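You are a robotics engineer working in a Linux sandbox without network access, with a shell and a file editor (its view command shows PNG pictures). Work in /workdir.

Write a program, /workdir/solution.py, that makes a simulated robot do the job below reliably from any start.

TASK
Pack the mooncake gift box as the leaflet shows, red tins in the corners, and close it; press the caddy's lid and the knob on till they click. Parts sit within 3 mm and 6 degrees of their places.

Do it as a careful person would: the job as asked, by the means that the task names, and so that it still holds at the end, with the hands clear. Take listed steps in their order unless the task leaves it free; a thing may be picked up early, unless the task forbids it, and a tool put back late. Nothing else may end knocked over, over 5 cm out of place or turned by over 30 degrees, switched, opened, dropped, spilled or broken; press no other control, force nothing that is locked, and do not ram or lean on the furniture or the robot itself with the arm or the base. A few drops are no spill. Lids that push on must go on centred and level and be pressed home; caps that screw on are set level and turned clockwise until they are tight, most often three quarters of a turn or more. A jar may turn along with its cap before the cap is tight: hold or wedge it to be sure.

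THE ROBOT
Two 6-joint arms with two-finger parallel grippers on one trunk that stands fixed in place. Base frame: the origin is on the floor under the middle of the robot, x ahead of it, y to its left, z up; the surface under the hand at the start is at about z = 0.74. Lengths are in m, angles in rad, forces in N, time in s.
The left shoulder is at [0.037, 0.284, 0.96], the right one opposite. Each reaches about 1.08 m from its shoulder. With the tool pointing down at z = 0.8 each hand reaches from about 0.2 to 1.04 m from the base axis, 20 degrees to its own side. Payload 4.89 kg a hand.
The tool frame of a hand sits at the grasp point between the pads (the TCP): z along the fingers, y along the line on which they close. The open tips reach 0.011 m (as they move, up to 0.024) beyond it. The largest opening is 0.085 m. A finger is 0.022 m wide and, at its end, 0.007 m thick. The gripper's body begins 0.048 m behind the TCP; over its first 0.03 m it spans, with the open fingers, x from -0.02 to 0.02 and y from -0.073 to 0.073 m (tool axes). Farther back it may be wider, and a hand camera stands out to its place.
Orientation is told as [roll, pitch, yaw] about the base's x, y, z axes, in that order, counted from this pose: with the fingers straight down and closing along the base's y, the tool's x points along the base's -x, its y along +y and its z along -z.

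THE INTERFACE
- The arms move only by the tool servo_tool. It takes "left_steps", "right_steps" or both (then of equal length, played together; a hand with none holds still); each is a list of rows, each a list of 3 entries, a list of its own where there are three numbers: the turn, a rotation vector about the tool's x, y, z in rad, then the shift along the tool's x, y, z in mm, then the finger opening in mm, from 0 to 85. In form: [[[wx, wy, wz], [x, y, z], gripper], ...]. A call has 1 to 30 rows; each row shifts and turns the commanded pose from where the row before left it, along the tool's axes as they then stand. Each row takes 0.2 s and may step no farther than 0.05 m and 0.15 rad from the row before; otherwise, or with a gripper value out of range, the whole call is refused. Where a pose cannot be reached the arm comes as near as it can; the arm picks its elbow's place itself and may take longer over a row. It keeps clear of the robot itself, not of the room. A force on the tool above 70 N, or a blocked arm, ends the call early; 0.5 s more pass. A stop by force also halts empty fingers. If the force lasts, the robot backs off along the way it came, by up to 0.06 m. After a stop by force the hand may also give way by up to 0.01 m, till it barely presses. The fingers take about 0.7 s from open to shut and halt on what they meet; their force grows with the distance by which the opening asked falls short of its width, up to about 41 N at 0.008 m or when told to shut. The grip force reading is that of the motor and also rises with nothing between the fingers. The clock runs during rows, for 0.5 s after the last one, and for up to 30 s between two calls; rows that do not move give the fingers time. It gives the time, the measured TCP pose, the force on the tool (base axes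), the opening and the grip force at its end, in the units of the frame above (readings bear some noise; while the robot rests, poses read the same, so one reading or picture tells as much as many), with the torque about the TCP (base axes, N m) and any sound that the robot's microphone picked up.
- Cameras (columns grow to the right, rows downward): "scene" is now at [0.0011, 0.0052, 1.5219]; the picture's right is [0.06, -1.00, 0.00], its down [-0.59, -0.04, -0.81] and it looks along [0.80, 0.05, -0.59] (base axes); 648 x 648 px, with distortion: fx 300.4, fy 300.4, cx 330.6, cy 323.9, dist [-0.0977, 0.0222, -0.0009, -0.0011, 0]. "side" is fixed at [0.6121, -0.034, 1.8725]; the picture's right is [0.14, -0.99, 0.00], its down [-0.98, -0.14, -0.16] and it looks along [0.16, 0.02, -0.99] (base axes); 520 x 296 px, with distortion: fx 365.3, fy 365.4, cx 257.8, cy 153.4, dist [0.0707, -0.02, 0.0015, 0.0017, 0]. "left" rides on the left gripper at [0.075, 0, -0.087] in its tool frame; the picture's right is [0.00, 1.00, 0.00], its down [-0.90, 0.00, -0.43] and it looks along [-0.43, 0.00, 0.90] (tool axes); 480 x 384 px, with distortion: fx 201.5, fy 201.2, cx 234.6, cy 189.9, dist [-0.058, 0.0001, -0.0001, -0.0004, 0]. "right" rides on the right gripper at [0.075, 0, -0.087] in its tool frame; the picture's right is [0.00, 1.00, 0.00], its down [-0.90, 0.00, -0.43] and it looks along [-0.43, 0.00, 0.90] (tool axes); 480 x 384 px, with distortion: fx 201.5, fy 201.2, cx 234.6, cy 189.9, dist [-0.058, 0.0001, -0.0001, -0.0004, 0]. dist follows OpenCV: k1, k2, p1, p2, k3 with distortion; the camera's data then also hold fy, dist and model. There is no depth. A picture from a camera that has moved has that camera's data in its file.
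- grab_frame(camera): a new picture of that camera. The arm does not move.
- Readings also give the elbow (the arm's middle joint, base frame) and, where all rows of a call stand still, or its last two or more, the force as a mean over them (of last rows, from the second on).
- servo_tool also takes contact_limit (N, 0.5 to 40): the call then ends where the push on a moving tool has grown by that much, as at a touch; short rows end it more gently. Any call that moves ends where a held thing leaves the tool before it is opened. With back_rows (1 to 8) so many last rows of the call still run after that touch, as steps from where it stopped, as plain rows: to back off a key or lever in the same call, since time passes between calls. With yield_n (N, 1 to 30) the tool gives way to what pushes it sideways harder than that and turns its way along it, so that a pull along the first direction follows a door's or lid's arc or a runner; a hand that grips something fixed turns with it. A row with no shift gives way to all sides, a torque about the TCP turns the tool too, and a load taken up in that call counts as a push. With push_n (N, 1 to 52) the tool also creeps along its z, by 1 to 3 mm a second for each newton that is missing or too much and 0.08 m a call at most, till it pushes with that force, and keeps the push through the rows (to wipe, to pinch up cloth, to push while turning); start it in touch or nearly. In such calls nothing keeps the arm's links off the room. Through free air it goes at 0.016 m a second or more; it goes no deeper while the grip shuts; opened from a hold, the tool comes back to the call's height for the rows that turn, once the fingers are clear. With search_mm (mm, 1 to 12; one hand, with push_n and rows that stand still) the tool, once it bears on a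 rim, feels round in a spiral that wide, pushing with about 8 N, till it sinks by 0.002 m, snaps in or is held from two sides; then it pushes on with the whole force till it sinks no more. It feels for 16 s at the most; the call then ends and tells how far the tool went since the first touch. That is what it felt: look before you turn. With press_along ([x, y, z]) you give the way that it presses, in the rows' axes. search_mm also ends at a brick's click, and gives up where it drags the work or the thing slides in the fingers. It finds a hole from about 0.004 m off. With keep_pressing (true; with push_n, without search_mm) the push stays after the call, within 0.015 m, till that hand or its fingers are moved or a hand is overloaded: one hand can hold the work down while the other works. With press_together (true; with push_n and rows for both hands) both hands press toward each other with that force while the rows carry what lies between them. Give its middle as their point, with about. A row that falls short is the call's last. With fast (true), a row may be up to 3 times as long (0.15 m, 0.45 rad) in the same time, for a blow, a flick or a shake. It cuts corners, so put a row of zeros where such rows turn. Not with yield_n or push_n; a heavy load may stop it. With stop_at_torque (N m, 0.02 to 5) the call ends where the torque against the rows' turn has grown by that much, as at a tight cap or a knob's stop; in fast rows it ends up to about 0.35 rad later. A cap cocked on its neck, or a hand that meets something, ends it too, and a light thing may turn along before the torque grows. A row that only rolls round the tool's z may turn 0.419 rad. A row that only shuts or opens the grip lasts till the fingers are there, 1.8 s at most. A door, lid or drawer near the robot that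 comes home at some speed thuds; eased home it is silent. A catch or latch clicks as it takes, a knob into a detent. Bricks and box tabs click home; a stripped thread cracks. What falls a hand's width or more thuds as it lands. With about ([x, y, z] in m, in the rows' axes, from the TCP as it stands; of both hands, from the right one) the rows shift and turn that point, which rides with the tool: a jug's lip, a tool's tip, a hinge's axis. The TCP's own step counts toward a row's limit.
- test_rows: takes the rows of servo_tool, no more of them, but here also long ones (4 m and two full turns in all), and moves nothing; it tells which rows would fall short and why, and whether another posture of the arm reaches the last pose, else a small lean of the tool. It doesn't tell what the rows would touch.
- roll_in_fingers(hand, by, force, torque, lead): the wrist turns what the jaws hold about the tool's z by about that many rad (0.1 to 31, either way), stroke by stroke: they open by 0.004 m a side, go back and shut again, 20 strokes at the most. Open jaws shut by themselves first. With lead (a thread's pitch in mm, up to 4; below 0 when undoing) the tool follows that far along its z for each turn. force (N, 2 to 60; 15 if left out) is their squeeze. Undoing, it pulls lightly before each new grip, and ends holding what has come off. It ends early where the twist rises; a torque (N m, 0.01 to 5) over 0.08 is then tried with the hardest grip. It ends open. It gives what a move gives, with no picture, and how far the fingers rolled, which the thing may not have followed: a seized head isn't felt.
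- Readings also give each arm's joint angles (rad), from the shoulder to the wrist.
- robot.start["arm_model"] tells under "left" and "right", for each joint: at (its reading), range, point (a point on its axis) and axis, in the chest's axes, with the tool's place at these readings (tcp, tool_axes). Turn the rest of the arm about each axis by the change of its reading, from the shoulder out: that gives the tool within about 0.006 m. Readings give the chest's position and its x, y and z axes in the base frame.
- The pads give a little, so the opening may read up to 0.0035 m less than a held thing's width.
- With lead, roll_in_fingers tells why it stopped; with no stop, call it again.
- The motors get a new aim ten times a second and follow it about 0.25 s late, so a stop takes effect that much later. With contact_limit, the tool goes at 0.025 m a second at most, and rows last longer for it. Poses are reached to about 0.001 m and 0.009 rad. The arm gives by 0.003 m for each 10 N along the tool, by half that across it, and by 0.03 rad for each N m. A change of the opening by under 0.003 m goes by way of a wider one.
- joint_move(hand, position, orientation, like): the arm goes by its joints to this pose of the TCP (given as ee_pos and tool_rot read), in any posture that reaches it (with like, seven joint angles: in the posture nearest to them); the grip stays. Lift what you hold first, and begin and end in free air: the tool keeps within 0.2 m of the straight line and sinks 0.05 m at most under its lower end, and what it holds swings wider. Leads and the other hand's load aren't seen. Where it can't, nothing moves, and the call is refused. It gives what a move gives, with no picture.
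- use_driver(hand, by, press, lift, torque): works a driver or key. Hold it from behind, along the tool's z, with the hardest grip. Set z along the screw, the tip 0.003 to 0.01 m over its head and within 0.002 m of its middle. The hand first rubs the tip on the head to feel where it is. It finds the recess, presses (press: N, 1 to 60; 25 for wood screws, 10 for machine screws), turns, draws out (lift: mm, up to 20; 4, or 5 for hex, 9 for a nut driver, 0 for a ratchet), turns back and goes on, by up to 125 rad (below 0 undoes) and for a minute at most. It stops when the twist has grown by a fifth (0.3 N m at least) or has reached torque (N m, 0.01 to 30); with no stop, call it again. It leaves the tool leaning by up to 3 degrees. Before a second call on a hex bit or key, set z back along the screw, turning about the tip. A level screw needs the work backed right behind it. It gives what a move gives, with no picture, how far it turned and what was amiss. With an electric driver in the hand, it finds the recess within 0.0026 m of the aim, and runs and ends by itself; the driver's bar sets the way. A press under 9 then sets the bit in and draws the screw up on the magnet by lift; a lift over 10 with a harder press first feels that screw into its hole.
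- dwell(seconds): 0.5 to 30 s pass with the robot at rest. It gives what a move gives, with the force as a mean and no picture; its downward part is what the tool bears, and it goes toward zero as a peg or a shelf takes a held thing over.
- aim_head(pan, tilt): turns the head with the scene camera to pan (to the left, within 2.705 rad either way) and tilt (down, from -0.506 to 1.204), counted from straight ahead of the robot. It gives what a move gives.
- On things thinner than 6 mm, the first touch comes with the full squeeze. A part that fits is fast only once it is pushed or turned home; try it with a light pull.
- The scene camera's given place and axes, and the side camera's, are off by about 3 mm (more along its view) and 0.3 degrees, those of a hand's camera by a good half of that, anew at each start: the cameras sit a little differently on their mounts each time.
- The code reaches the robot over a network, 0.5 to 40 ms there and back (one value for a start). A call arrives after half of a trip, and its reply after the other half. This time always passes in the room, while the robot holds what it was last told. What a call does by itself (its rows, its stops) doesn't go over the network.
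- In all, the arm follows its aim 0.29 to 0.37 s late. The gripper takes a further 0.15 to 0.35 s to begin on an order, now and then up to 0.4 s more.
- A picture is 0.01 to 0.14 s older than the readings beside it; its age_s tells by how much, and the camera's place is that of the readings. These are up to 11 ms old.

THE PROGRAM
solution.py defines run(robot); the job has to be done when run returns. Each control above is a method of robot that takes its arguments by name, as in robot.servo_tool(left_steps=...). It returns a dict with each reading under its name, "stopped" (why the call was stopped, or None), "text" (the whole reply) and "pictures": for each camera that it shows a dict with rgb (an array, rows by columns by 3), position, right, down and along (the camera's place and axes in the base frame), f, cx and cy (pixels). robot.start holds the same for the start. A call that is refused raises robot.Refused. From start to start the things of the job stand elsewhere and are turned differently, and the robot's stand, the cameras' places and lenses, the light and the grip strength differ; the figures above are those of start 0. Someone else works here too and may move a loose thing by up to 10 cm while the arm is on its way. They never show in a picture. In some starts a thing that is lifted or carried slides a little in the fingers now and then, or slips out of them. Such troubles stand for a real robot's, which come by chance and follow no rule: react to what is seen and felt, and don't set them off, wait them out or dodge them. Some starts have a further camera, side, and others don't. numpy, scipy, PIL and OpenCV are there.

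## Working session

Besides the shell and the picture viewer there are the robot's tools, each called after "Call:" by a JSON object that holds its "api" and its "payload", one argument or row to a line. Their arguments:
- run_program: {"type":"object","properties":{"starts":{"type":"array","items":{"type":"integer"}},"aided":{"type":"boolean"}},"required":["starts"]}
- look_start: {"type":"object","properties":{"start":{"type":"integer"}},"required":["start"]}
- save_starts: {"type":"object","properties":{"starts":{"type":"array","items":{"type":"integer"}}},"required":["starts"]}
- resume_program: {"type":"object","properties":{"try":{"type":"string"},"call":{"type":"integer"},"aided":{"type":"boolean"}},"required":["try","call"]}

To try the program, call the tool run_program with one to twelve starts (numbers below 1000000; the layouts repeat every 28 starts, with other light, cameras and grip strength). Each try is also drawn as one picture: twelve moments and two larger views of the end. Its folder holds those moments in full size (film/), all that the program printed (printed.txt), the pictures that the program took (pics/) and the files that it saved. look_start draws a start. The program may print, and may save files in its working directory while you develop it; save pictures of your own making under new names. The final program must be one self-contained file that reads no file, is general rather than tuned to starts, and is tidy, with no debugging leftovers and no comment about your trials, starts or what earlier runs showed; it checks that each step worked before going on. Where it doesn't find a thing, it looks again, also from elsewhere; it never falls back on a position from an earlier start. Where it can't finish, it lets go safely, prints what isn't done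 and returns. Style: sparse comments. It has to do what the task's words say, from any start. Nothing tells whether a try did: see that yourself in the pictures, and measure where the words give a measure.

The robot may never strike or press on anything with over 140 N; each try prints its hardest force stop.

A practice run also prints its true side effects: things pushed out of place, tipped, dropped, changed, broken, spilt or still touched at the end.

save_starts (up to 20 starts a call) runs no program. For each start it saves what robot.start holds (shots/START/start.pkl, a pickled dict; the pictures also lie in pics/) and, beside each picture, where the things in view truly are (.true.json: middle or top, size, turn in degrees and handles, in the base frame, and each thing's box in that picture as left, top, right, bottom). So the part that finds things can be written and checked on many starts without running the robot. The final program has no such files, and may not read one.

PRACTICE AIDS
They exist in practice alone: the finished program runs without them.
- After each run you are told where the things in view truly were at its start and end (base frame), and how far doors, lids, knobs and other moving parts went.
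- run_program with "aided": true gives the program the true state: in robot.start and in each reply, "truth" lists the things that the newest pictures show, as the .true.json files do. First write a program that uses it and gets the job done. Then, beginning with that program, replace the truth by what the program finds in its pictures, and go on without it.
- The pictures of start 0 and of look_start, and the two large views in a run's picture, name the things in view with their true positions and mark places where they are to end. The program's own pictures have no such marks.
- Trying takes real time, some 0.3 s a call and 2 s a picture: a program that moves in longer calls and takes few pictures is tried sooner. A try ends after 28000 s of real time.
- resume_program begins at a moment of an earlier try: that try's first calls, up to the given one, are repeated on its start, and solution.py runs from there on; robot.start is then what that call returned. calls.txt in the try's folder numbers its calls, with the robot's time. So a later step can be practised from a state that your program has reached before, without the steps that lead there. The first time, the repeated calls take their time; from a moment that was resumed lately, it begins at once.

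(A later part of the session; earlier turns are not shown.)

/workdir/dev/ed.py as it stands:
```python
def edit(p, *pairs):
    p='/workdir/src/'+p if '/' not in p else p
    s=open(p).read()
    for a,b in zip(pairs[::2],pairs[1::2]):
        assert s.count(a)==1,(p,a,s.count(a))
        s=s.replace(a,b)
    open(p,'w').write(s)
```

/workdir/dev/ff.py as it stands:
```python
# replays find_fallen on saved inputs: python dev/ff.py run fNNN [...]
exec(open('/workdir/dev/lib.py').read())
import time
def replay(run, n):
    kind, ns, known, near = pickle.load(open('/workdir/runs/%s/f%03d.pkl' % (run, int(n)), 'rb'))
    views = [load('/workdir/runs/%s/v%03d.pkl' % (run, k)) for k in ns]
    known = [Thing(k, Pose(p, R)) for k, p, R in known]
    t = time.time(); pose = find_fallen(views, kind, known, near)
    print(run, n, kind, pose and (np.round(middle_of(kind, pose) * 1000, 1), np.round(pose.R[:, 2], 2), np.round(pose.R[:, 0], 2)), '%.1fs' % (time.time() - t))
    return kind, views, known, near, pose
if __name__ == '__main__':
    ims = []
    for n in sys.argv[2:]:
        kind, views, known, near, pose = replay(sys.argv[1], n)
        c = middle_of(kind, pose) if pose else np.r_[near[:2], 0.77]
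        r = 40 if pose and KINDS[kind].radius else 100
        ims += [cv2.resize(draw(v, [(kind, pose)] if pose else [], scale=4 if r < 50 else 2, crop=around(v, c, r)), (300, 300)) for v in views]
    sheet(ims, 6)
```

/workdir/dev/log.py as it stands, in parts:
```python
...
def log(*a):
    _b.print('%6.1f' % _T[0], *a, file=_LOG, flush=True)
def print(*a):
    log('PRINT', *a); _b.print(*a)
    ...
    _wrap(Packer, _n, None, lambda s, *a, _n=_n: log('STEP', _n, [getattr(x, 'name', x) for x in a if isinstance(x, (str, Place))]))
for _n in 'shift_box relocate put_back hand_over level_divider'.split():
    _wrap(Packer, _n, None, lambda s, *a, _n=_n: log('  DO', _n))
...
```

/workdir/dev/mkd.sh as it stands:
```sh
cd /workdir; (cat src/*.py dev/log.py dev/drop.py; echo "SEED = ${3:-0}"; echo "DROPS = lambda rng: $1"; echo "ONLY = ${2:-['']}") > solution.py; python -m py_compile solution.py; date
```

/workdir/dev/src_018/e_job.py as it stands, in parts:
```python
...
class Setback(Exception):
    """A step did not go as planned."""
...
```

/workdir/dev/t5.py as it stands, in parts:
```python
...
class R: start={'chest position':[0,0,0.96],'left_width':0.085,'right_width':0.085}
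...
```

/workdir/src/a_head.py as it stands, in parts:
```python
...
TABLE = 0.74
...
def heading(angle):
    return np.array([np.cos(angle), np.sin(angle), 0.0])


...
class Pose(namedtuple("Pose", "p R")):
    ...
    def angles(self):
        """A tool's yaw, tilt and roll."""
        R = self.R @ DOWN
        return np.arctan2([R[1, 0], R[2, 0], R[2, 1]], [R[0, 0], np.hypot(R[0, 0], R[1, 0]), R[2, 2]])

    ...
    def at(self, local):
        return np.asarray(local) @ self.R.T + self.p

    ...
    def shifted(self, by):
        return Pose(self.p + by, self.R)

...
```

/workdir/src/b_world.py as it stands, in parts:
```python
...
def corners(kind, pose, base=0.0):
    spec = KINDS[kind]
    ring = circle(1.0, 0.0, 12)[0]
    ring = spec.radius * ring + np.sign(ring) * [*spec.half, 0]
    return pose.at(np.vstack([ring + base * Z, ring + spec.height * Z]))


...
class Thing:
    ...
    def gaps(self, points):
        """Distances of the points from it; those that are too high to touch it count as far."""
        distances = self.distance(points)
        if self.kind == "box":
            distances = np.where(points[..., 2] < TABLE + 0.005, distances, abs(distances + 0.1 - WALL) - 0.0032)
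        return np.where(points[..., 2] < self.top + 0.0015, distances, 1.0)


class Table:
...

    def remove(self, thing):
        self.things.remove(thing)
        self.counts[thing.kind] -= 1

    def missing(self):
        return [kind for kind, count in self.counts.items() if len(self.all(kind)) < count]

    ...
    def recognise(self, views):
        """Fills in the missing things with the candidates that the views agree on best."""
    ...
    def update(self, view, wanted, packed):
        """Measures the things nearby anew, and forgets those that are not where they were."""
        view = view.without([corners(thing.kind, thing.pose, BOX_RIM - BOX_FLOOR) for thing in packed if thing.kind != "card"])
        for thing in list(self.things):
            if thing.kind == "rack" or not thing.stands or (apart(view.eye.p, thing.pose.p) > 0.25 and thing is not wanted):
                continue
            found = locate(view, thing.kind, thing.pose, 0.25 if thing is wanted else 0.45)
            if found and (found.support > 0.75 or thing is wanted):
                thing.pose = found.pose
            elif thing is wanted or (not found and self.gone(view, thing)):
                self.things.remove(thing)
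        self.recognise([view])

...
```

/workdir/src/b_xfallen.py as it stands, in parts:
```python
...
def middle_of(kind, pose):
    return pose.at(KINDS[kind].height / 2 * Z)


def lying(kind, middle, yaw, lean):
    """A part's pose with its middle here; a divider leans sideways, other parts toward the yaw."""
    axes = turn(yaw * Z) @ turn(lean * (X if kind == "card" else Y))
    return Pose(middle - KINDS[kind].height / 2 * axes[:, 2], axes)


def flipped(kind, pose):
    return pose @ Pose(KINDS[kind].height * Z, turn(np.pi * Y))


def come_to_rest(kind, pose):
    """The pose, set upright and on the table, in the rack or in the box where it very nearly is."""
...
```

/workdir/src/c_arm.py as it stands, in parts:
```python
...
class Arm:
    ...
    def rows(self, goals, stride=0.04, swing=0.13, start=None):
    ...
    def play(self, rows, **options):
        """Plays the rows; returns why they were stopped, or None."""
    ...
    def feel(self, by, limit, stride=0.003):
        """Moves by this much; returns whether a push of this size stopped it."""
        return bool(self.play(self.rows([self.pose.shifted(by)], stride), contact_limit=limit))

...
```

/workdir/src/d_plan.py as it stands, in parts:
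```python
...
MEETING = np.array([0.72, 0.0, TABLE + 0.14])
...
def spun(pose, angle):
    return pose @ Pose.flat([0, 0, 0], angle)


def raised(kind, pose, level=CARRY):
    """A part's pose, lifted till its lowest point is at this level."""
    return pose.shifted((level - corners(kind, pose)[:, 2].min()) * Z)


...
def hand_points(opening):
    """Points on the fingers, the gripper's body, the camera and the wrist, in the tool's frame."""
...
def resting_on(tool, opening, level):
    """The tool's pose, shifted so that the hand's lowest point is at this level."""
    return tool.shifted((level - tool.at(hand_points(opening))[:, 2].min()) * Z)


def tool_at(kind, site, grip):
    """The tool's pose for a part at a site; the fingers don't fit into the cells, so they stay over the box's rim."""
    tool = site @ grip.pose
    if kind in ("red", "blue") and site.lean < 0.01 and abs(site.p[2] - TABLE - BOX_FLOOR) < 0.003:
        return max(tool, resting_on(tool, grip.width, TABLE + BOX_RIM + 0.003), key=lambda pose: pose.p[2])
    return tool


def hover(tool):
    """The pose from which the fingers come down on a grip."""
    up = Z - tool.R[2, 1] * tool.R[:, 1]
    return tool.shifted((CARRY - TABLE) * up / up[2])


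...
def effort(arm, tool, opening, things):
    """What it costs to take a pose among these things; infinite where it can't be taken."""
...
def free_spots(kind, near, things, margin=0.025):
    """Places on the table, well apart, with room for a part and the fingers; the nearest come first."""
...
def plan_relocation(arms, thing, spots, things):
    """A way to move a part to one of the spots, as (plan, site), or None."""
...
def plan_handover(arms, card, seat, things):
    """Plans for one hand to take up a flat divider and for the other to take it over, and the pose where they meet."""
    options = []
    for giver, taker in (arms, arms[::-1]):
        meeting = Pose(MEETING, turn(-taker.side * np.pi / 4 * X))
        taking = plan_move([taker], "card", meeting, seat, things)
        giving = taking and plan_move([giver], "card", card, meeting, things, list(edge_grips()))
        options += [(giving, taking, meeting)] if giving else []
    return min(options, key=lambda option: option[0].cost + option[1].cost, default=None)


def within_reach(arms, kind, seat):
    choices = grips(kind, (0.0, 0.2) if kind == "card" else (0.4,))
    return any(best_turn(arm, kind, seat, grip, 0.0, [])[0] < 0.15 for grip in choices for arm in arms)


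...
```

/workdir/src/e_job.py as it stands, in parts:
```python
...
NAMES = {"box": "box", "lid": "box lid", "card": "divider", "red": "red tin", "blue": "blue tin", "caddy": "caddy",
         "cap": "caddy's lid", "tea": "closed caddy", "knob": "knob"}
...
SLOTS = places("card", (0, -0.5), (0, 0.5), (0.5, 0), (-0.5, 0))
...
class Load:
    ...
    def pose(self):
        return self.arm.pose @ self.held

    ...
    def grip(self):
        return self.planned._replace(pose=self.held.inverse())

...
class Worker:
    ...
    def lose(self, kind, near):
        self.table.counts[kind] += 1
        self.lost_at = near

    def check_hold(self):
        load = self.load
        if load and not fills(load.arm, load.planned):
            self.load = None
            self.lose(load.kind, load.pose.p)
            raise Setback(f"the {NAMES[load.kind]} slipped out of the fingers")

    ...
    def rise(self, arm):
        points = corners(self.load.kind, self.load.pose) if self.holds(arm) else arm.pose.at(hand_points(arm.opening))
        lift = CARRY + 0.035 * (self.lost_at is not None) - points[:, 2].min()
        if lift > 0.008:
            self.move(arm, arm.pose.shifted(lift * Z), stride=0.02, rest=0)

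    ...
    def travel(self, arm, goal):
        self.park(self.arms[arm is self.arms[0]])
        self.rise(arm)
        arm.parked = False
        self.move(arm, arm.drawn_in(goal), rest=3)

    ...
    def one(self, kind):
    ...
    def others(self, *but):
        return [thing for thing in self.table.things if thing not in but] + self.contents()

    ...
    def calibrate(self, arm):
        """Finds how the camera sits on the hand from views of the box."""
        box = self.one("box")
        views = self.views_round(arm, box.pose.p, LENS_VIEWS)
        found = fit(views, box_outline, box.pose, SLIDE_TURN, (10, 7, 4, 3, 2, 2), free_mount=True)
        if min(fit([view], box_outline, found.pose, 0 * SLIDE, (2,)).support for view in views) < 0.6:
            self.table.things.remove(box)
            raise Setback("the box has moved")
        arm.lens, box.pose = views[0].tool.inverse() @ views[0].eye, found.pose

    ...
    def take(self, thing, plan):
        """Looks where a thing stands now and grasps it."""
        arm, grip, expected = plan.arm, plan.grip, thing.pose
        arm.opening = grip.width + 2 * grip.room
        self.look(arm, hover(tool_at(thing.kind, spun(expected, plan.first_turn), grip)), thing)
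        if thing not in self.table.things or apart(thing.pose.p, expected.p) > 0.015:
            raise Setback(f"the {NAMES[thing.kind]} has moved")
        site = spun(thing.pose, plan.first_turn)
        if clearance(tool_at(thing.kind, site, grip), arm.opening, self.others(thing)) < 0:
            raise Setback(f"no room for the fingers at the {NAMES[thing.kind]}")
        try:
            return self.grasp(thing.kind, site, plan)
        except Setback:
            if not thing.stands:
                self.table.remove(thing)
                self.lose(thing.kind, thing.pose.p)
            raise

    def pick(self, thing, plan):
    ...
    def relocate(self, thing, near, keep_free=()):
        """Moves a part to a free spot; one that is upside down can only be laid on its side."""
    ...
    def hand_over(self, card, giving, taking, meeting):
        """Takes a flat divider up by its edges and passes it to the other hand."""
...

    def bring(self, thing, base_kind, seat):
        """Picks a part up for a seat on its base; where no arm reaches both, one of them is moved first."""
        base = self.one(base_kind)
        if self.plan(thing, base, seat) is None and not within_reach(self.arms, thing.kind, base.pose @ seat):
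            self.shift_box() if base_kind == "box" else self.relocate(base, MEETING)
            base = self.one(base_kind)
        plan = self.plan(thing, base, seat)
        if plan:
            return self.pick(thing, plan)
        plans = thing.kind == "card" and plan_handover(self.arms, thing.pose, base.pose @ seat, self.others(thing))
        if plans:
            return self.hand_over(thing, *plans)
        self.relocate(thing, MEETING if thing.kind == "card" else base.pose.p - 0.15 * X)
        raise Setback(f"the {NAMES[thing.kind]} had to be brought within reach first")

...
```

View /workdir/pics/m.png

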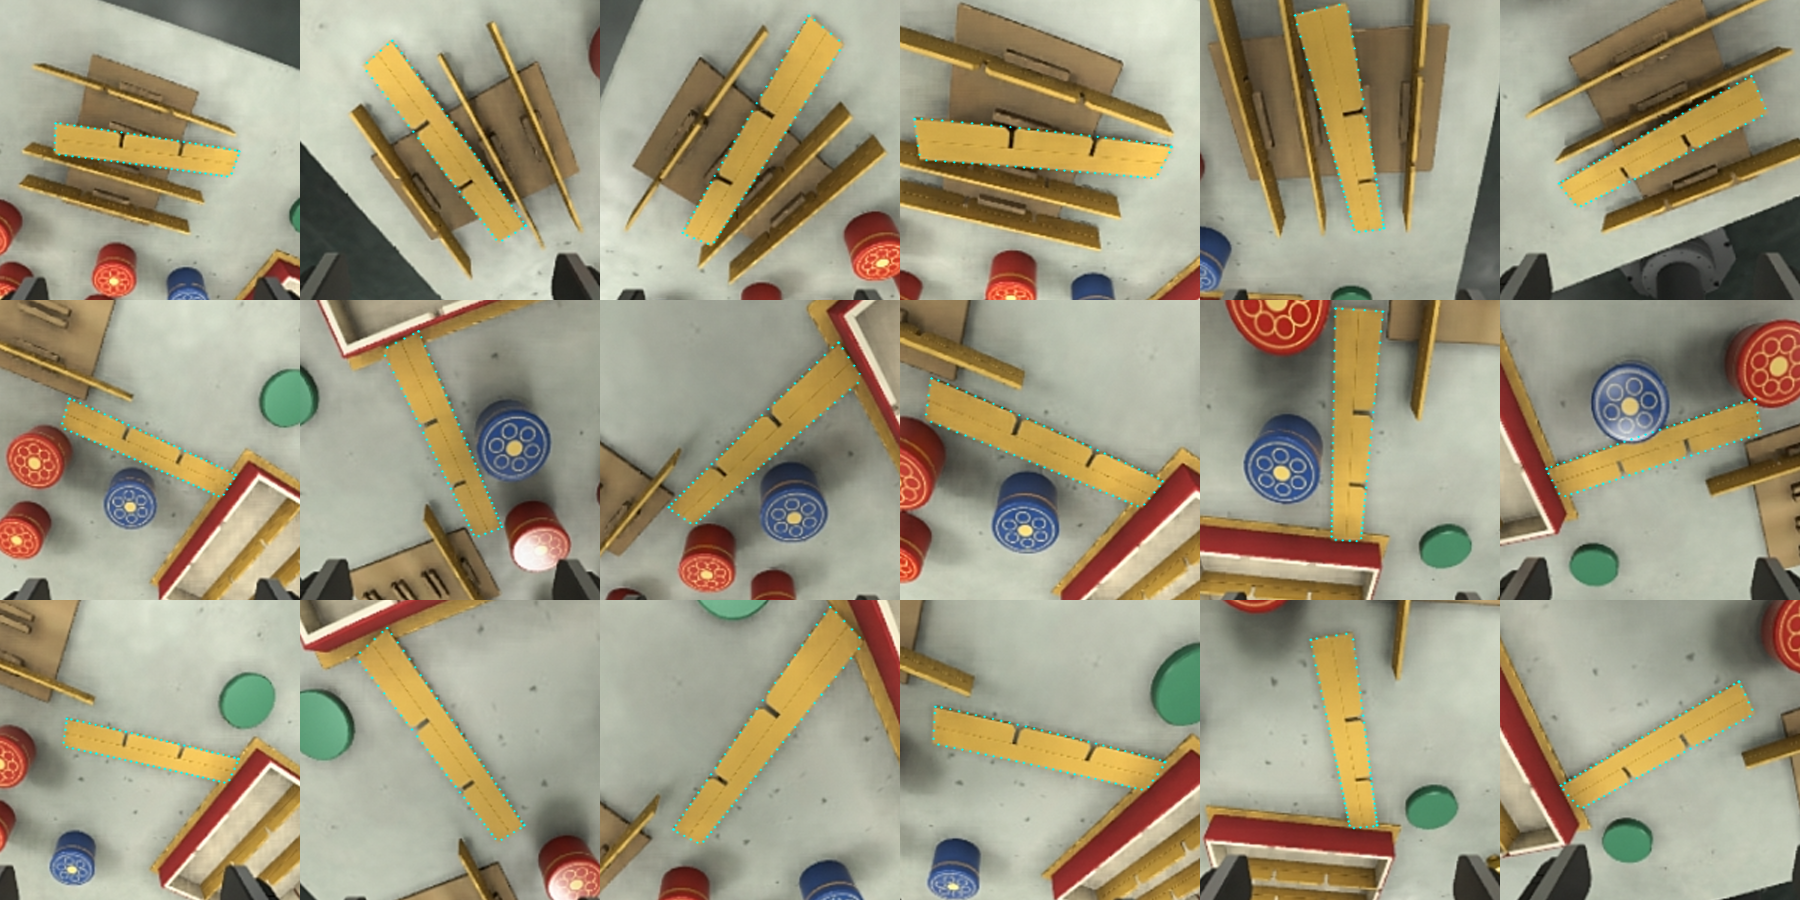

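```bash
cd /workdir && python - <<'E'
exec(open('dev/ed.py').read())
edit('d_plan.py',
'''    options = []
    for giver, taker in (arms, arms[::-1]):
''','''    options = []
    for giver, taker in (arms, arms[::-1]) if abs(card.R[2, 2]) < 0.3 else ():
''',
'''def within_reach(''','''def plan_drag(arms, card, seat, things):
    """A way to draw a lying divider with a fingertip to where it can be taken up, as (arm, tool, shift), or None."""
    middle, bottom = middle_of("card", card), corners("card", card)[:, 2].min()
    if abs(card.R[2, 1]) < 0.6 or bottom > TABLE + 0.014:
        return None
    points = card.at([[x, 0, z] for x in np.linspace(-0.083, 0.083, 15) for z in (0.006, 0.022)])
    hurdles = [thing for thing in things if thing.gaps(points).min() > 0]
    ways = [(length, turns) for length in (0.14, 0.1, 0.06) for turns in (0, 2)] + list(itertools.product((0.04, 0.02), range(4)))
    for length, turns in ways:
        way = heading(card.yaw + turns * np.pi / 2)
        path = np.linspace(0, length, 50)[:, None] * way
        end = raised("card", lying("card", middle + path[-1], card.yaw, np.sign(card.R[2, 1]) * np.pi / 2), bottom)
        if any(thing.gaps(points + path[:, None]).min() < 0 for thing in hurdles) or abs(end.p[1]) > 0.46:
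            continue
        spot = middle + 0.065 * (way @ card.R[:, 0]) * card.R[:, 0]
        tools = [resting_on(Pose.tool(spot, card.yaw + yaw, tilt), 0.0, spot[2]) for yaw in (0, np.pi) for tilt in (0, 0.3)]
        cost, arm, tool = min(((max(effort(arm, tool.shifted(by), 0.0, things) for by in path[::7]), arm, tool)
                               for arm in arms for tool in tools), key=lambda option: option[0])
        if cost < 1 and plan_handover(arms, end, seat, things):
            return arm, tool, path[-1]


def within_reach(''')
edit('e_job.py',
'''    def bring(self, thing, base_kind, seat):
''','''    def drag(self, card, arm, tool, shift):
        arm.opening = 0.0
        self.travel(arm, hover(tool))
        self.forget(card)
        arm.misses.append(tool)
        if arm.feel(tool.p - arm.pose.p - 0.02 * Z, 4, stride=0.005) and arm.pose.p[2] < tool.p[2] + 0.005:
            arm.play(arm.rows([arm.pose.shifted(shift)], 0.005), push_n=5)
            self.lost_at = card.pose.p + shift
        self.rise(arm)

    def bring(self, thing, base_kind, seat):
''',
'''        plans = thing.kind == "card" and plan_handover(self.arms, thing.pose, base.pose @ seat, self.others(thing))
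        if plans:
            return self.hand_over(thing, *plans)
        self.relocate(thing, MEETING if thing.kind == "card" else base.pose.p - 0.15 * X)
        raise''','''        task = self.arms, thing.pose, base.pose @ seat, self.others(thing)
        if thing.kind != "card":
            self.relocate(thing, base.pose.p - 0.15 * X)
        elif plans := plan_handover(*task):
            return self.hand_over(thing, *plans)
        elif plan := plan_drag(*task):
            self.drag(thing, *plan)
        else:
            self.relocate(thing, MEETING)
        raise''',
'''    def check_hold(self):
''','''    def forget(self, thing):
        self.table.things.remove(thing)
        self.lost_at = thing.pose.p

    def check_hold(self):
''',
'''                self.table.remove(thing)
                self.lose(thing.kind, thing.pose.p)
            raise
''','''                self.forget(thing)
            raise
''',
'''            self.table.remove(thing)
            self.lose(thing.kind, thing.pose.p)
            raise Setback(f"can't get hold''','''            self.forget(thing)
            raise Setback(f"can't get hold''')
edit('/workdir/dev/log.py', "'shift_box relocate put_back hand_over level_divider'", "'shift_box relocate put_back hand_over level_divider drag'")
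E
python --version; cat dev/t5.py
```

```text
Python 3.13.15
exec(open('/workdir/dev/ff.py').read().split("if __name__")[0])
class R: start={'chest position':[0,0,0.96],'left_width':0.085,'right_width':0.085}
arms=[Arm(R,'left'),Arm(R,'right')]
def show(p,src): 
    t=tool_at('card',spun(src,p.first_turn),p.grip); return '%s cost %.2f w %.3f grip %s tool %s low %.4f'%(p.arm.hand,p.cost,p.grip.width,p.grip.pose.p.round(3),t.angles.round(2),t.at(hand_points(p.grip.width))[:,2].min())
for run,n,slot in (('021_start33',56,2),('021_start29',62,2),('021_start29',29,0),('021_start33',43,1)):
    kind,views,known,near,pose=replay(run,n)
    box=[t for t in known if t.kind=='box'][0]; seat=box.pose@SLOTS[slot].seat
    card=come_to_rest('card',pose)
    if slot>1 and card.lean>0.01: card=flipped('card',card)
    t=time.time(); h=plan_handover(arms,card,seat,known); print(' handover',h and (show(h[0],card),show(h[1],h[2])),time.time()-t)
    th=Thing('card',card); spots=free_spots('card',MEETING,known+[th])[:6]; print(' spots',[s.p[:2].round(2).tolist() for s in spots])
    t=time.time(); f=plan_relocation(arms,th,spots,known); print(' reloc',f and (show(f[0],card),f[1].p.round(3),f[1].lean),time.time()-t)
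    if f:
        flat=raised('card',lying('card',f[1].p,np.pi/2,np.pi/2),TABLE)
        for c in (flat,flipped('card',flat)):
            h=plan_handover(arms,c,seat,known); print('  then',h and (show(h[0],c),show(h[1],h[2])))
```

```bash
cd /workdir && python - <<'E'
exec(open('dev/ed.py').read())
edit('b_world.py',
'''    def remove(self, thing):
        self.things.remove(thing)
        self.counts[thing.kind] -= 1
''','''    def forget(self, thing):
        """Drops what is known of a thing's place; it then counts as missing."""
        self.things = [other for other in self.things if other is not thing]

    def remove(self, thing):
        self.forget(thing)
        self.counts[thing.kind] -= 1
''',
'''        for thing in list(self.things):
            if thing.kind == "rack"''','''        for thing in self.things:
            if thing.kind == "rack"''',
'''                self.things.remove(thing)
        self.recognise([view])''','''                self.forget(thing)
        self.recognise([view])''')
edit('e_job.py',
'''        self.table.things.remove(thing)
        self.lost_at = thing.pose.p
''','''        self.table.forget(thing)
        self.lost_at = thing.pose.p
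''',
'''            self.table.things.remove(box)
''','''            self.table.forget(box)
''',
'''            base = self.one(base_kind)
        plan = self.plan(thing, base, seat)
''','''            base = self.one(base_kind)
            if thing not in self.table.things or not thing.stands:
                self.forget(thing)
                raise Setback(f"the {NAMES[thing.kind]} may have moved")
        plan = self.plan(thing, base, seat)
''')
E
cat > dev/t5.py <<'E'
exec(open('/workdir/dev/ff.py').read().split("if __name__")[0])
class R: start={'chest position':[0,0,0.96],'left_width':0.085,'right_width':0.085}
arms=[Arm(R,'left'),Arm(R,'right')]
def show(p,src): 
    t=tool_at('card',spun(src,p.first_turn),p.grip); return '%s cost %.2f w %.3f grip %s tool %s low %.4f'%(p.arm.hand,p.cost,p.grip.width,p.grip.pose.p.round(3),t.angles.round(2),t.at(hand_points(p.grip.width))[:,2].min())
for run,n,slot in (('025_start29',29,0),('025_start29',36,0),('025_start33',29,0),('025_start36',35,0),('021_start33',56,2),('021_start29',62,2),('021_start29',29,0),('021_start33',43,1)):
    kind,views,known,near,pose=replay(run,n)
    box=[t for t in known if t.kind=='box'][0]; seat=box.pose@SLOTS[slot].seat
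    card=come_to_rest('card',pose)
    if slot>1 and card.lean>0.01: card=flipped('card',card)
    t=time.time(); h=plan_handover(arms,card,seat,known); print(' handover',h and (show(h[0],card),show(h[1],h[2])),time.time()-t)
    t=time.time(); d=plan_drag(arms,card,seat,known); print(' drag',d and (d[0].hand,d[1].p,d[1].angles,d[2]),time.time()-t)
    th=Thing('card',card); spots=free_spots('card',MEETING,known+[th])[:6]
    t=time.time(); f=plan_relocation(arms,th,spots,known); print(' reloc',f and (show(f[0],card),f[1].p.round(3),f[1].lean),time.time()-t)
E
python dev/t5.py
```

```text
025_start29 29 card (array([ 685. , -128.7,  751.5]), array([ 0.88, -0.21,  0.43]), array([-0.25, -0.97,  0.02])) 5.2s
 handover None 9.5367431640625e-06
 drag ('left', array([ 0.7011, -0.0658,  0.7762]), array([-1.8211,  0.3   ,  0.    ]), array([0.0248, 0.0969, 0.    ])) 0.6812329292297363
 reloc ('left cost 0.54 w 0.028 grip [-0.075 -0.022  0.014] tool [-1.82  0.02  0.45] low 0.7388', array([0.686, 0.18 , 0.741]), 1.5707963267948963) 0.4600050449371338
025_start29 36 card (array([ 687.4, -129.5,  751.7]), array([ 0.88, -0.24,  0.42]), array([ 0.28,  0.96, -0.05])) 5.1s
 handover None 1.4543533325195312e-05
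 drag ('right', array([ 0.669 , -0.1916,  0.7812]), array([ 1.2839,  0.3   , -0.    ]), array([-0.0396, -0.1343,  0.    ])) 0.4489326477050781
 reloc None 0.8870542049407959
025_start33 29 card (array([ 710.4, -107.8,  751.4]), array([ 0.89, -0.01,  0.45]), array([-0.01, -1.  ,  0.  ])) 5.0s
 handover None 9.298324584960938e-06
 drag ('left', array([ 0.7113, -0.0429,  0.775 ]), array([-1.5856,  0.    ,  0.    ]), array([0.0006, 0.04  , 0.    ])) 0.8664779663085938
 reloc None 0.645740270614624
025_start36 35 card (array([ 706.8, -236.2,  754.8]), array([-1.  , -0.09,  0.05]), array([-0.09,  0.98, -0.15])) 4.4s
 handover ('left cost 0.84 w 0.028 grip [ 0.056 -0.022  0.014] tool [-1.48  0.15 -0.05] low 0.7419', 'right cost 0.80 w 0.002 grip [-0.003  0.     0.038] tool [-0.14  0.14  0.8 ] low 0.8832') 0.2653496265411377
 drag ('left', array([ 0.7009, -0.1729,  0.7691]), array([-1.4784,  0.    ,  0.    ]), array([-0.0129,  0.1394,  0.    ])) 0.45520496368408203
 reloc ('right cost 0.40 w 0.028 grip [ 0.06  -0.022  0.014] tool [-1.48  0.15 -0.05] low 0.7413', array([0.666, 0.08 , 0.741]), 1.5707963267948963) 0.4743640422821045
021_start33 56 card (array([850. ,  62.6, 779.5]), array([-1.  , -0.08,  0.01]), array([-0.08,  0.99, -0.07])) 7.0s
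 handover ('right cost 1.33 w 0.028 grip [ 0.052 -0.024  0.014] tool [-1.49 -0.23 -0.01] low 0.7814', 'left cost 0.60 w 0.002 grip [0.    0.    0.036] tool [ 0.    0.   -0.79] low 0.8832') 0.2957627773284912
 drag None 0.0007784366607666016
 reloc ('left cost 0.16 w 0.028 grip [ 0.03  -0.022  0.014] tool [-1.49  0.07 -0.01] low 0.7788', array([0.646, 0.16 , 0.741]), 1.5707963267948963) 0.6026630401611328
021_start29 62 card (array([ 753.4, -131.2,  760.1]), array([ 0., -0., -1.]), array([-0.21, -0.98,  0.  ])) 7.2s
 handover None 1.52587890625e-05
 drag None 0.00023794174194335938
 reloc ('left cost 0.59 w 0.002 grip [-0.06   0.     0.036] tool [-1.78  0.    0.  ] low 0.7575', array([0.693, 0.18 , 0.741]), 0.5000000000000001) 1.1030092239379883
021_start29 29 card (array([780.8, -47.2, 777.9]), array([ 0.62, -0.78, -0.08]), array([-0.78, -0.62, -0.04])) 5.0s
 handover ('right cost 0.84 w 0.028 grip [-0.076 -0.022  0.014] tool [0.67 0.04 0.08] low 0.7771', 'left cost 0.56 w 0.002 grip [0.    0.    0.036] tool [ 0.    0.   -0.79] low 0.8832') 0.47173118591308594
 drag None 0.00030612945556640625
 reloc ('right cost 0.36 w 0.028 grip [-0.015 -0.022  0.014] tool [0.67 0.04 0.08] low 0.7744', array([0.686, 0.18 , 0.741]), 1.5707963267948963) 0.5134844779968262
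021_start33 43 card (array([876.8, 180.5, 764.1]), array([-0.11,  0.99, -0.  ]), array([0.98, 0.11, 0.18])) 3.7s
 handover ('right cost 1.31 w 0.028 grip [-0.052 -0.024  0.014] tool [ 0.11  0.48 -0.  ] low 0.7519', 'left cost 0.56 w 0.002 grip [0.    0.    0.036] tool [ 0.    0.   -0.79] low 0.8832') 0.3284776210784912
 drag ('left', array([0.8768, 0.1805, 0.788 ]), array([0.114, 0.   , 0.   ]), array([ 0.0045, -0.0397,  0.    ])) 0.8738203048706055
 reloc ('left cost 0.10 w 0.028 grip [ 0.    -0.022  0.014] tool [ 0.11  0.18 -0.  ] low 0.7601', array([0.646, 0.16 , 0.741]), 1.5707963267948963) 0.2175452709197998
```

```bash
cd /workdir && sh dev/mkd.sh "{'divider 1': rng.uniform(0.1,0.9)}" "['divider 1']" 3
```

```text
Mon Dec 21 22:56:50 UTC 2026
```

Call:
{"api": "run_program", "payload": {
  "starts": [29,33]
}}

```text
start 29: the program ran to its end; ended at 336 s after 143 calls; force stops 0; side effects: none; picture: runs/026_start29/film.png
truly, at the start (base frame, m): 
truly, at the end (base frame, m): mooncake box base middle [0.83, 0.05, 0.758], turned -90.0 degrees; slotted card divider middle [0.66, -0.154, 0.759], turned -104.0 degrees; slotted card divider middle [0.721, -0.142, 0.752], turned -104.0 degrees; slotted card divider middle [0.73, -0.172, 0.759], turned -105.0 degrees; slotted card divider middle [0.764, -0.181, 0.759], turned -105.0 degrees; lotus mooncake tin middle [0.98, 0.014, 0.762], turned -98.0 degrees; lotus mooncake tin middle [0.801, -0.315, 0.762], turned -73.0 degrees; lotus mooncake tin middle [0.925, -0.281, 0.762], turned 179.0 degrees; lotus mooncake tin middle [0.959, -0.115, 0.762], turned -48.0 degrees; bean mooncake tin middle [1.029, -0.242, 0.762], turned 138.0 degrees; bean mooncake tin middle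 [0.979, -0.381, 0.762], turned 81.0 degrees; bean mooncake tin middle [0.895, -0.201, 0.762], turned -122.0 degrees; bean mooncake tin middle [0.804, -0.442, 0.762], turned -92.0 degrees; tea caddy middle [0.653, 0.069, 0.76], turned 80.0 degrees; mooncake box lid middle [0.876, 0.335, 0.771], turned -41.0 degrees; tea caddy lid middle [0.648, 0.351, 0.746], turned 82.0 degrees
Setback: the divider slipped out of the fingers.
Setback: the divider had to be brought within reach first.
Setback: the divider had to be brought within reach first.
Setback: can't get hold of the divider.
Setback: can't get hold of the divider.
Setback: can't get hold of the divider.
Setback: can't get hold of the divider.
Not done: divider 1.

start 33: the program ran to its end; ended at 480 s after 203 calls; force stops 0; side effects: none; picture: runs/026_start33/film.png
truly, at the start (base frame, m): 
truly, at the end (base frame, m): mooncake box base middle [0.87, 0.146, 0.758], turned 6.0 degrees; slotted card divider middle [0.653, -0.134, 0.759], turned -92.0 degrees; slotted card divider middle [0.67, -0.299, 0.741], turned -91.0 degrees; slotted card divider middle [0.672, -0.328, 0.744], turned -90.0 degrees; slotted card divider middle [0.76, -0.137, 0.759], turned -92.0 degrees; lotus mooncake tin middle [0.744, -0.307, 0.762], turned 49.0 degrees; lotus mooncake tin middle [0.854, -0.155, 0.762], turned 102.0 degrees; lotus mooncake tin middle [1.023, -0.351, 0.762], turned 140.0 degrees; lotus mooncake tin middle [0.832, -0.353, 0.762], turned 94.0 degrees; bean mooncake tin middle [0.833, -0.037, 0.762], turned 28.0 degrees; bean mooncake tin middle [0.957, -0.125, 0.762], turned 104.0 degrees; bean mooncake tin middle [1.022, -0.222, 0.762], turned 2.0 degrees;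 bean mooncake tin middle [0.887, -0.24, 0.762], turned -71.0 degrees; tea caddy middle [0.704, 0.043, 0.76], turned 17.0 degrees; mooncake box lid middle [0.85, 0.392, 0.771], turned -5.0 degrees; tea caddy lid middle [0.671, 0.404, 0.746], turned -81.0 degrees
Setback: the divider slipped out of the fingers.
Setback: the divider had to be brought within reach first.
Setback: the divider had to be brought within reach first.
Setback: the fingers missed the divider.
Setback: the fingers missed the divider.
Setback: the fingers missed the divider.
Setback: the fingers missed the divider.
Not done: divider 1.
```

```bash
cd /workdir; for s in 29 33; do awk '$1>=129' runs/026_start$s/log.txt | cut -c1-170 | grep -v -E "rock|check|STEP" | head -42; done; python dev/ff.py 026_start29 $(ls runs/026_start29/f*.pkl | head -3 | sed 's/.*f\([0-9]*\).pkl/\1/') && cp pics/m.png pics/m2.png;  python dev/ff.py 026_start33 $(ls runs/026_start33/f*.pkl | head -5 | sed 's/.*f\([0-9]*\).pkl/\1/'); python -c "
import cv2,numpy as np
im=np.vstack([cv2.imread('pics/m2.png'),cv2.imread('pics/m.png')])
cv2.imwrite('pics/m.png',cv2.resize(im,None,fx=0.7,fy=0.7,interpolation=cv2.INTER_AREA))"
```

```text
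 144.2   FALLEN v029 card near [742.4, -90.8, 817.5] ('at', [719.0, -144.4, 751.7], 'axis', [0.85, -0.21, 0.48])
 144.2   DO drag
 158.5    feel 4 asked -94.1 went [0.8, -0.2, -75.2] True F [-1.7, 0.4, 1.2] T [0.0, 0.0, -0.03]
 161.9 PRINT Setback: the divider had to be brought within reach first.
 183.4   FALLEN v035 card near [712.0, -122.0, 744.9] ('at', [719.7, -143.8, 751.4], 'axis', [0.86, -0.21, 0.46])
 183.4   DO drag
 203.4    feel 4 asked -94.2 went [2.8, 2.7, -75.6] True F [-0.7, -0.3, 1.0] T [-0.02, -0.02, -0.01]
 206.8 PRINT Setback: the divider had to be brought within reach first.
 233.5   FALLEN v041 card near [712.4, -121.4, 745.0] ('at', [721.2, -142.3, 751.3], 'axis', [0.87, -0.22, 0.45])
 233.5   DO relocate
 233.5 PRINT Setback: can't get hold of the divider.
 264.0   FALLEN v047 card near [709.1, -139.2, 744.9] ('at', [721.2, -142.1, 751.5], 'axis', [0.86, -0.22, 0.46])
 264.0   DO relocate
 264.0 PRINT Setback: can't get hold of the divider.
 293.8   FALLEN v053 card near [709.1, -139.1, 745.1] ('at', [721.1, -142.3, 751.2], 'axis', [0.87, -0.22, 0.45])
 293.8   DO relocate
 293.8 PRINT Setback: can't get hold of the divider.
 324.4   FALLEN v059 card near [708.9, -139.2, 744.9] ('at', [721.1, -142.0, 751.7], 'axis', [0.86, -0.22, 0.46])
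 324.4   DO relocate
 324.4 PRINT Setback: can't get hold of the divider.
 335.8 PRINT Not done: divider 1.
 130.9   DROP card [745.2, -56.5, 818.1]
 133.0 PRINT Setback: the divider slipped out of the fingers.
 161.0   FALLEN v029 card near [745.2, -56.5, 818.2] ('at', [710.3, -110.0, 751.5], 'axis', [0.87, -0.02, 0.49])
 161.0   DO drag
 180.5    feel 4 asked -92.9 went [1.9, -1.4, -74.2] True F [-0.1, -0.1, 1.3] T [-0.04, -0.02, 0.0]
 184.9 PRINT Setback: the divider had to be brought within reach first.
 211.5   FALLEN v035 card near [699.1, -69.7, 744.7] ('at', [710.9, -108.5, 751.8], 'axis', [0.87, -0.02, 0.5])
 211.5   DO drag
 225.2    feel 4 asked -94.5 went [2.9, 2.0, -76.3] True F [-0.3, 0.3, 2.0] T [-0.06, 0.02, 0.02]
 229.6 PRINT Setback: the divider had to be brought within reach first.
 251.5   FALLEN v041 card near [699.7, -68.2, 744.8] ('at', [713.0, -107.0, 753.2], 'axis', [1.0, -0.03, 0.06])
 251.5   DO hand_over
 251.5  pick card right tilt 0.0 cost 1.04 grip [56.0, -21.6, 14.0] 28.0
 265.8    see v042 card [699.0, -106.5] d [0.0, 0.0] dyaw 0.0 
 271.2    feel 4 asked -76.4 went [1.2, 1.0, -74.6] False F [-0.3, -0.9, -0.5] T [0.0, 0.0, 0.02]
 281.4    grip 20.0 -> 30.5 33.6
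 284.4    inhand v043 card d [0.2, -0.1, -1.7] rot [-0.3, 2.4, -0.1] sup 0.45 seen 0.64 w 30.5
 299.3    feel 4 asked -74.7 went [2.2, -65.0, -64.8] True F [0.8, 0.2, 0.9] T [-0.03, 0.02, -0.01]
 301.0 PRINT Setback: the fingers missed the divider.
 301.0   DO put_back
 315.6    feel 4 asked -58.0 went [0.3, 0.2, -28.2] True F [-0.7, -0.1, 0.1] T [-0.04, -0.01, -0.01]
 315.6    lower left 21.5 off [-0.4, -21.2] rot [5.2, -1.0, -3.9]
 316.9    grip 35.0 -> 35.5 0.0
 318.2   DID put_down [666.0, -300.0, 741.3] lean 1.57
 342.9   FALLEN v049 card near [666.0, -300.0, 741.3] ('at', [678.1, -299.7, 740.4], 'axis', [1.0, 0.01, -0.08])
 342.9   DO hand_over
 342.9  pick card right tilt 0.0 cost 0.74 grip [66.0, -21.6, 14.0] 28.0
 356.0    see v050 card [664.1, -299.9] d [0.0, 0.0] dyaw 0.0 
 361.4    feel 4 asked -77.4 went [-6.8, -1.8, -71.7] True F [-0.3, 0.5, 0.7] T [0.01, 0.0, -0.01]
 364.2    grip 20.0 -> 20.1 0.2
 365.5    grip 38.0 -> 38.1 0.1
 367.0 PRINT Setback: the fingers missed the divider.
 392.0   FALLEN v056 card near [664.1, -299.9, 741.6] ('at', [677.1, -327.8, 744.9], 'axis', [0.99, -0.01, -0.16])
 392.0   DO hand_over
 392.0  pick card right tilt 0.0 cost 0.78 grip [66.0, -21.6, 14.0] 28.0
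 407.7    see v057 card [663.3, -327.7] d [0.0, 0.0] dyaw 0.0 
 413.4    feel 4 asked -76.1 went [-12.4, -0.5, -72.4] True F [-0.6, 0.1, 0.8] T [-0.03, -0.02, 0.01]
 419.4    grip 20.0 -> 19.4 0.0
 420.7    grip 38.0 -> 37.6 0.1
 422.2 PRINT Setback: the fingers missed the divider.
 447.3   FALLEN v063 card near [663.3, -327.7, 747.1] ('at', [674.4, -327.5, 744.7], 'axis', [0.98, -0.03, -0.18])
 447.3   DO hand_over
026_start29 029 card (array([ 719. , -144.4,  751.7]), array([ 0.85, -0.21,  0.48]), array([-0.24, -0.97,  0.  ])) 4.3s
026_start29 035 card (array([ 719.7, -143.8,  751.4]), array([ 0.86, -0.21,  0.46]), array([-0.24, -0.97,  0.  ])) 4.6s
026_start29 041 card (array([ 721.2, -142.3,  751.3]), array([ 0.87, -0.22,  0.45]), array([-0.24, -0.97,  0.  ])) 5.4s
026_start33 029 card (array([ 710.3, -110. ,  751.5]), array([ 0.87, -0.02,  0.49]), array([-0.03, -1.  , -0.  ])) 6.8s
026_start33 035 card (array([ 710.9, -108.5,  751.8]), array([ 0.87, -0.02,  0.5 ]), array([-0.02, -1.  ,  0.  ])) 6.2s
026_start33 041 card (array([ 713. , -107. ,  753.2]), array([ 1.  , -0.03,  0.06]), array([-0.04, -0.99,  0.13])) 4.9s
026_start33 049 card (array([ 678.1, -299.7,  740.4]), array([ 1.  ,  0.01, -0.08]), array([-0.01,  1.  ,  0.  ])) 3.7s
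026_start33 056 card (array([ 677.1, -327.8,  744.9]), array([ 0.99, -0.01, -0.16]), array([-0.01, -1.  , -0.01])) 3.8s
```

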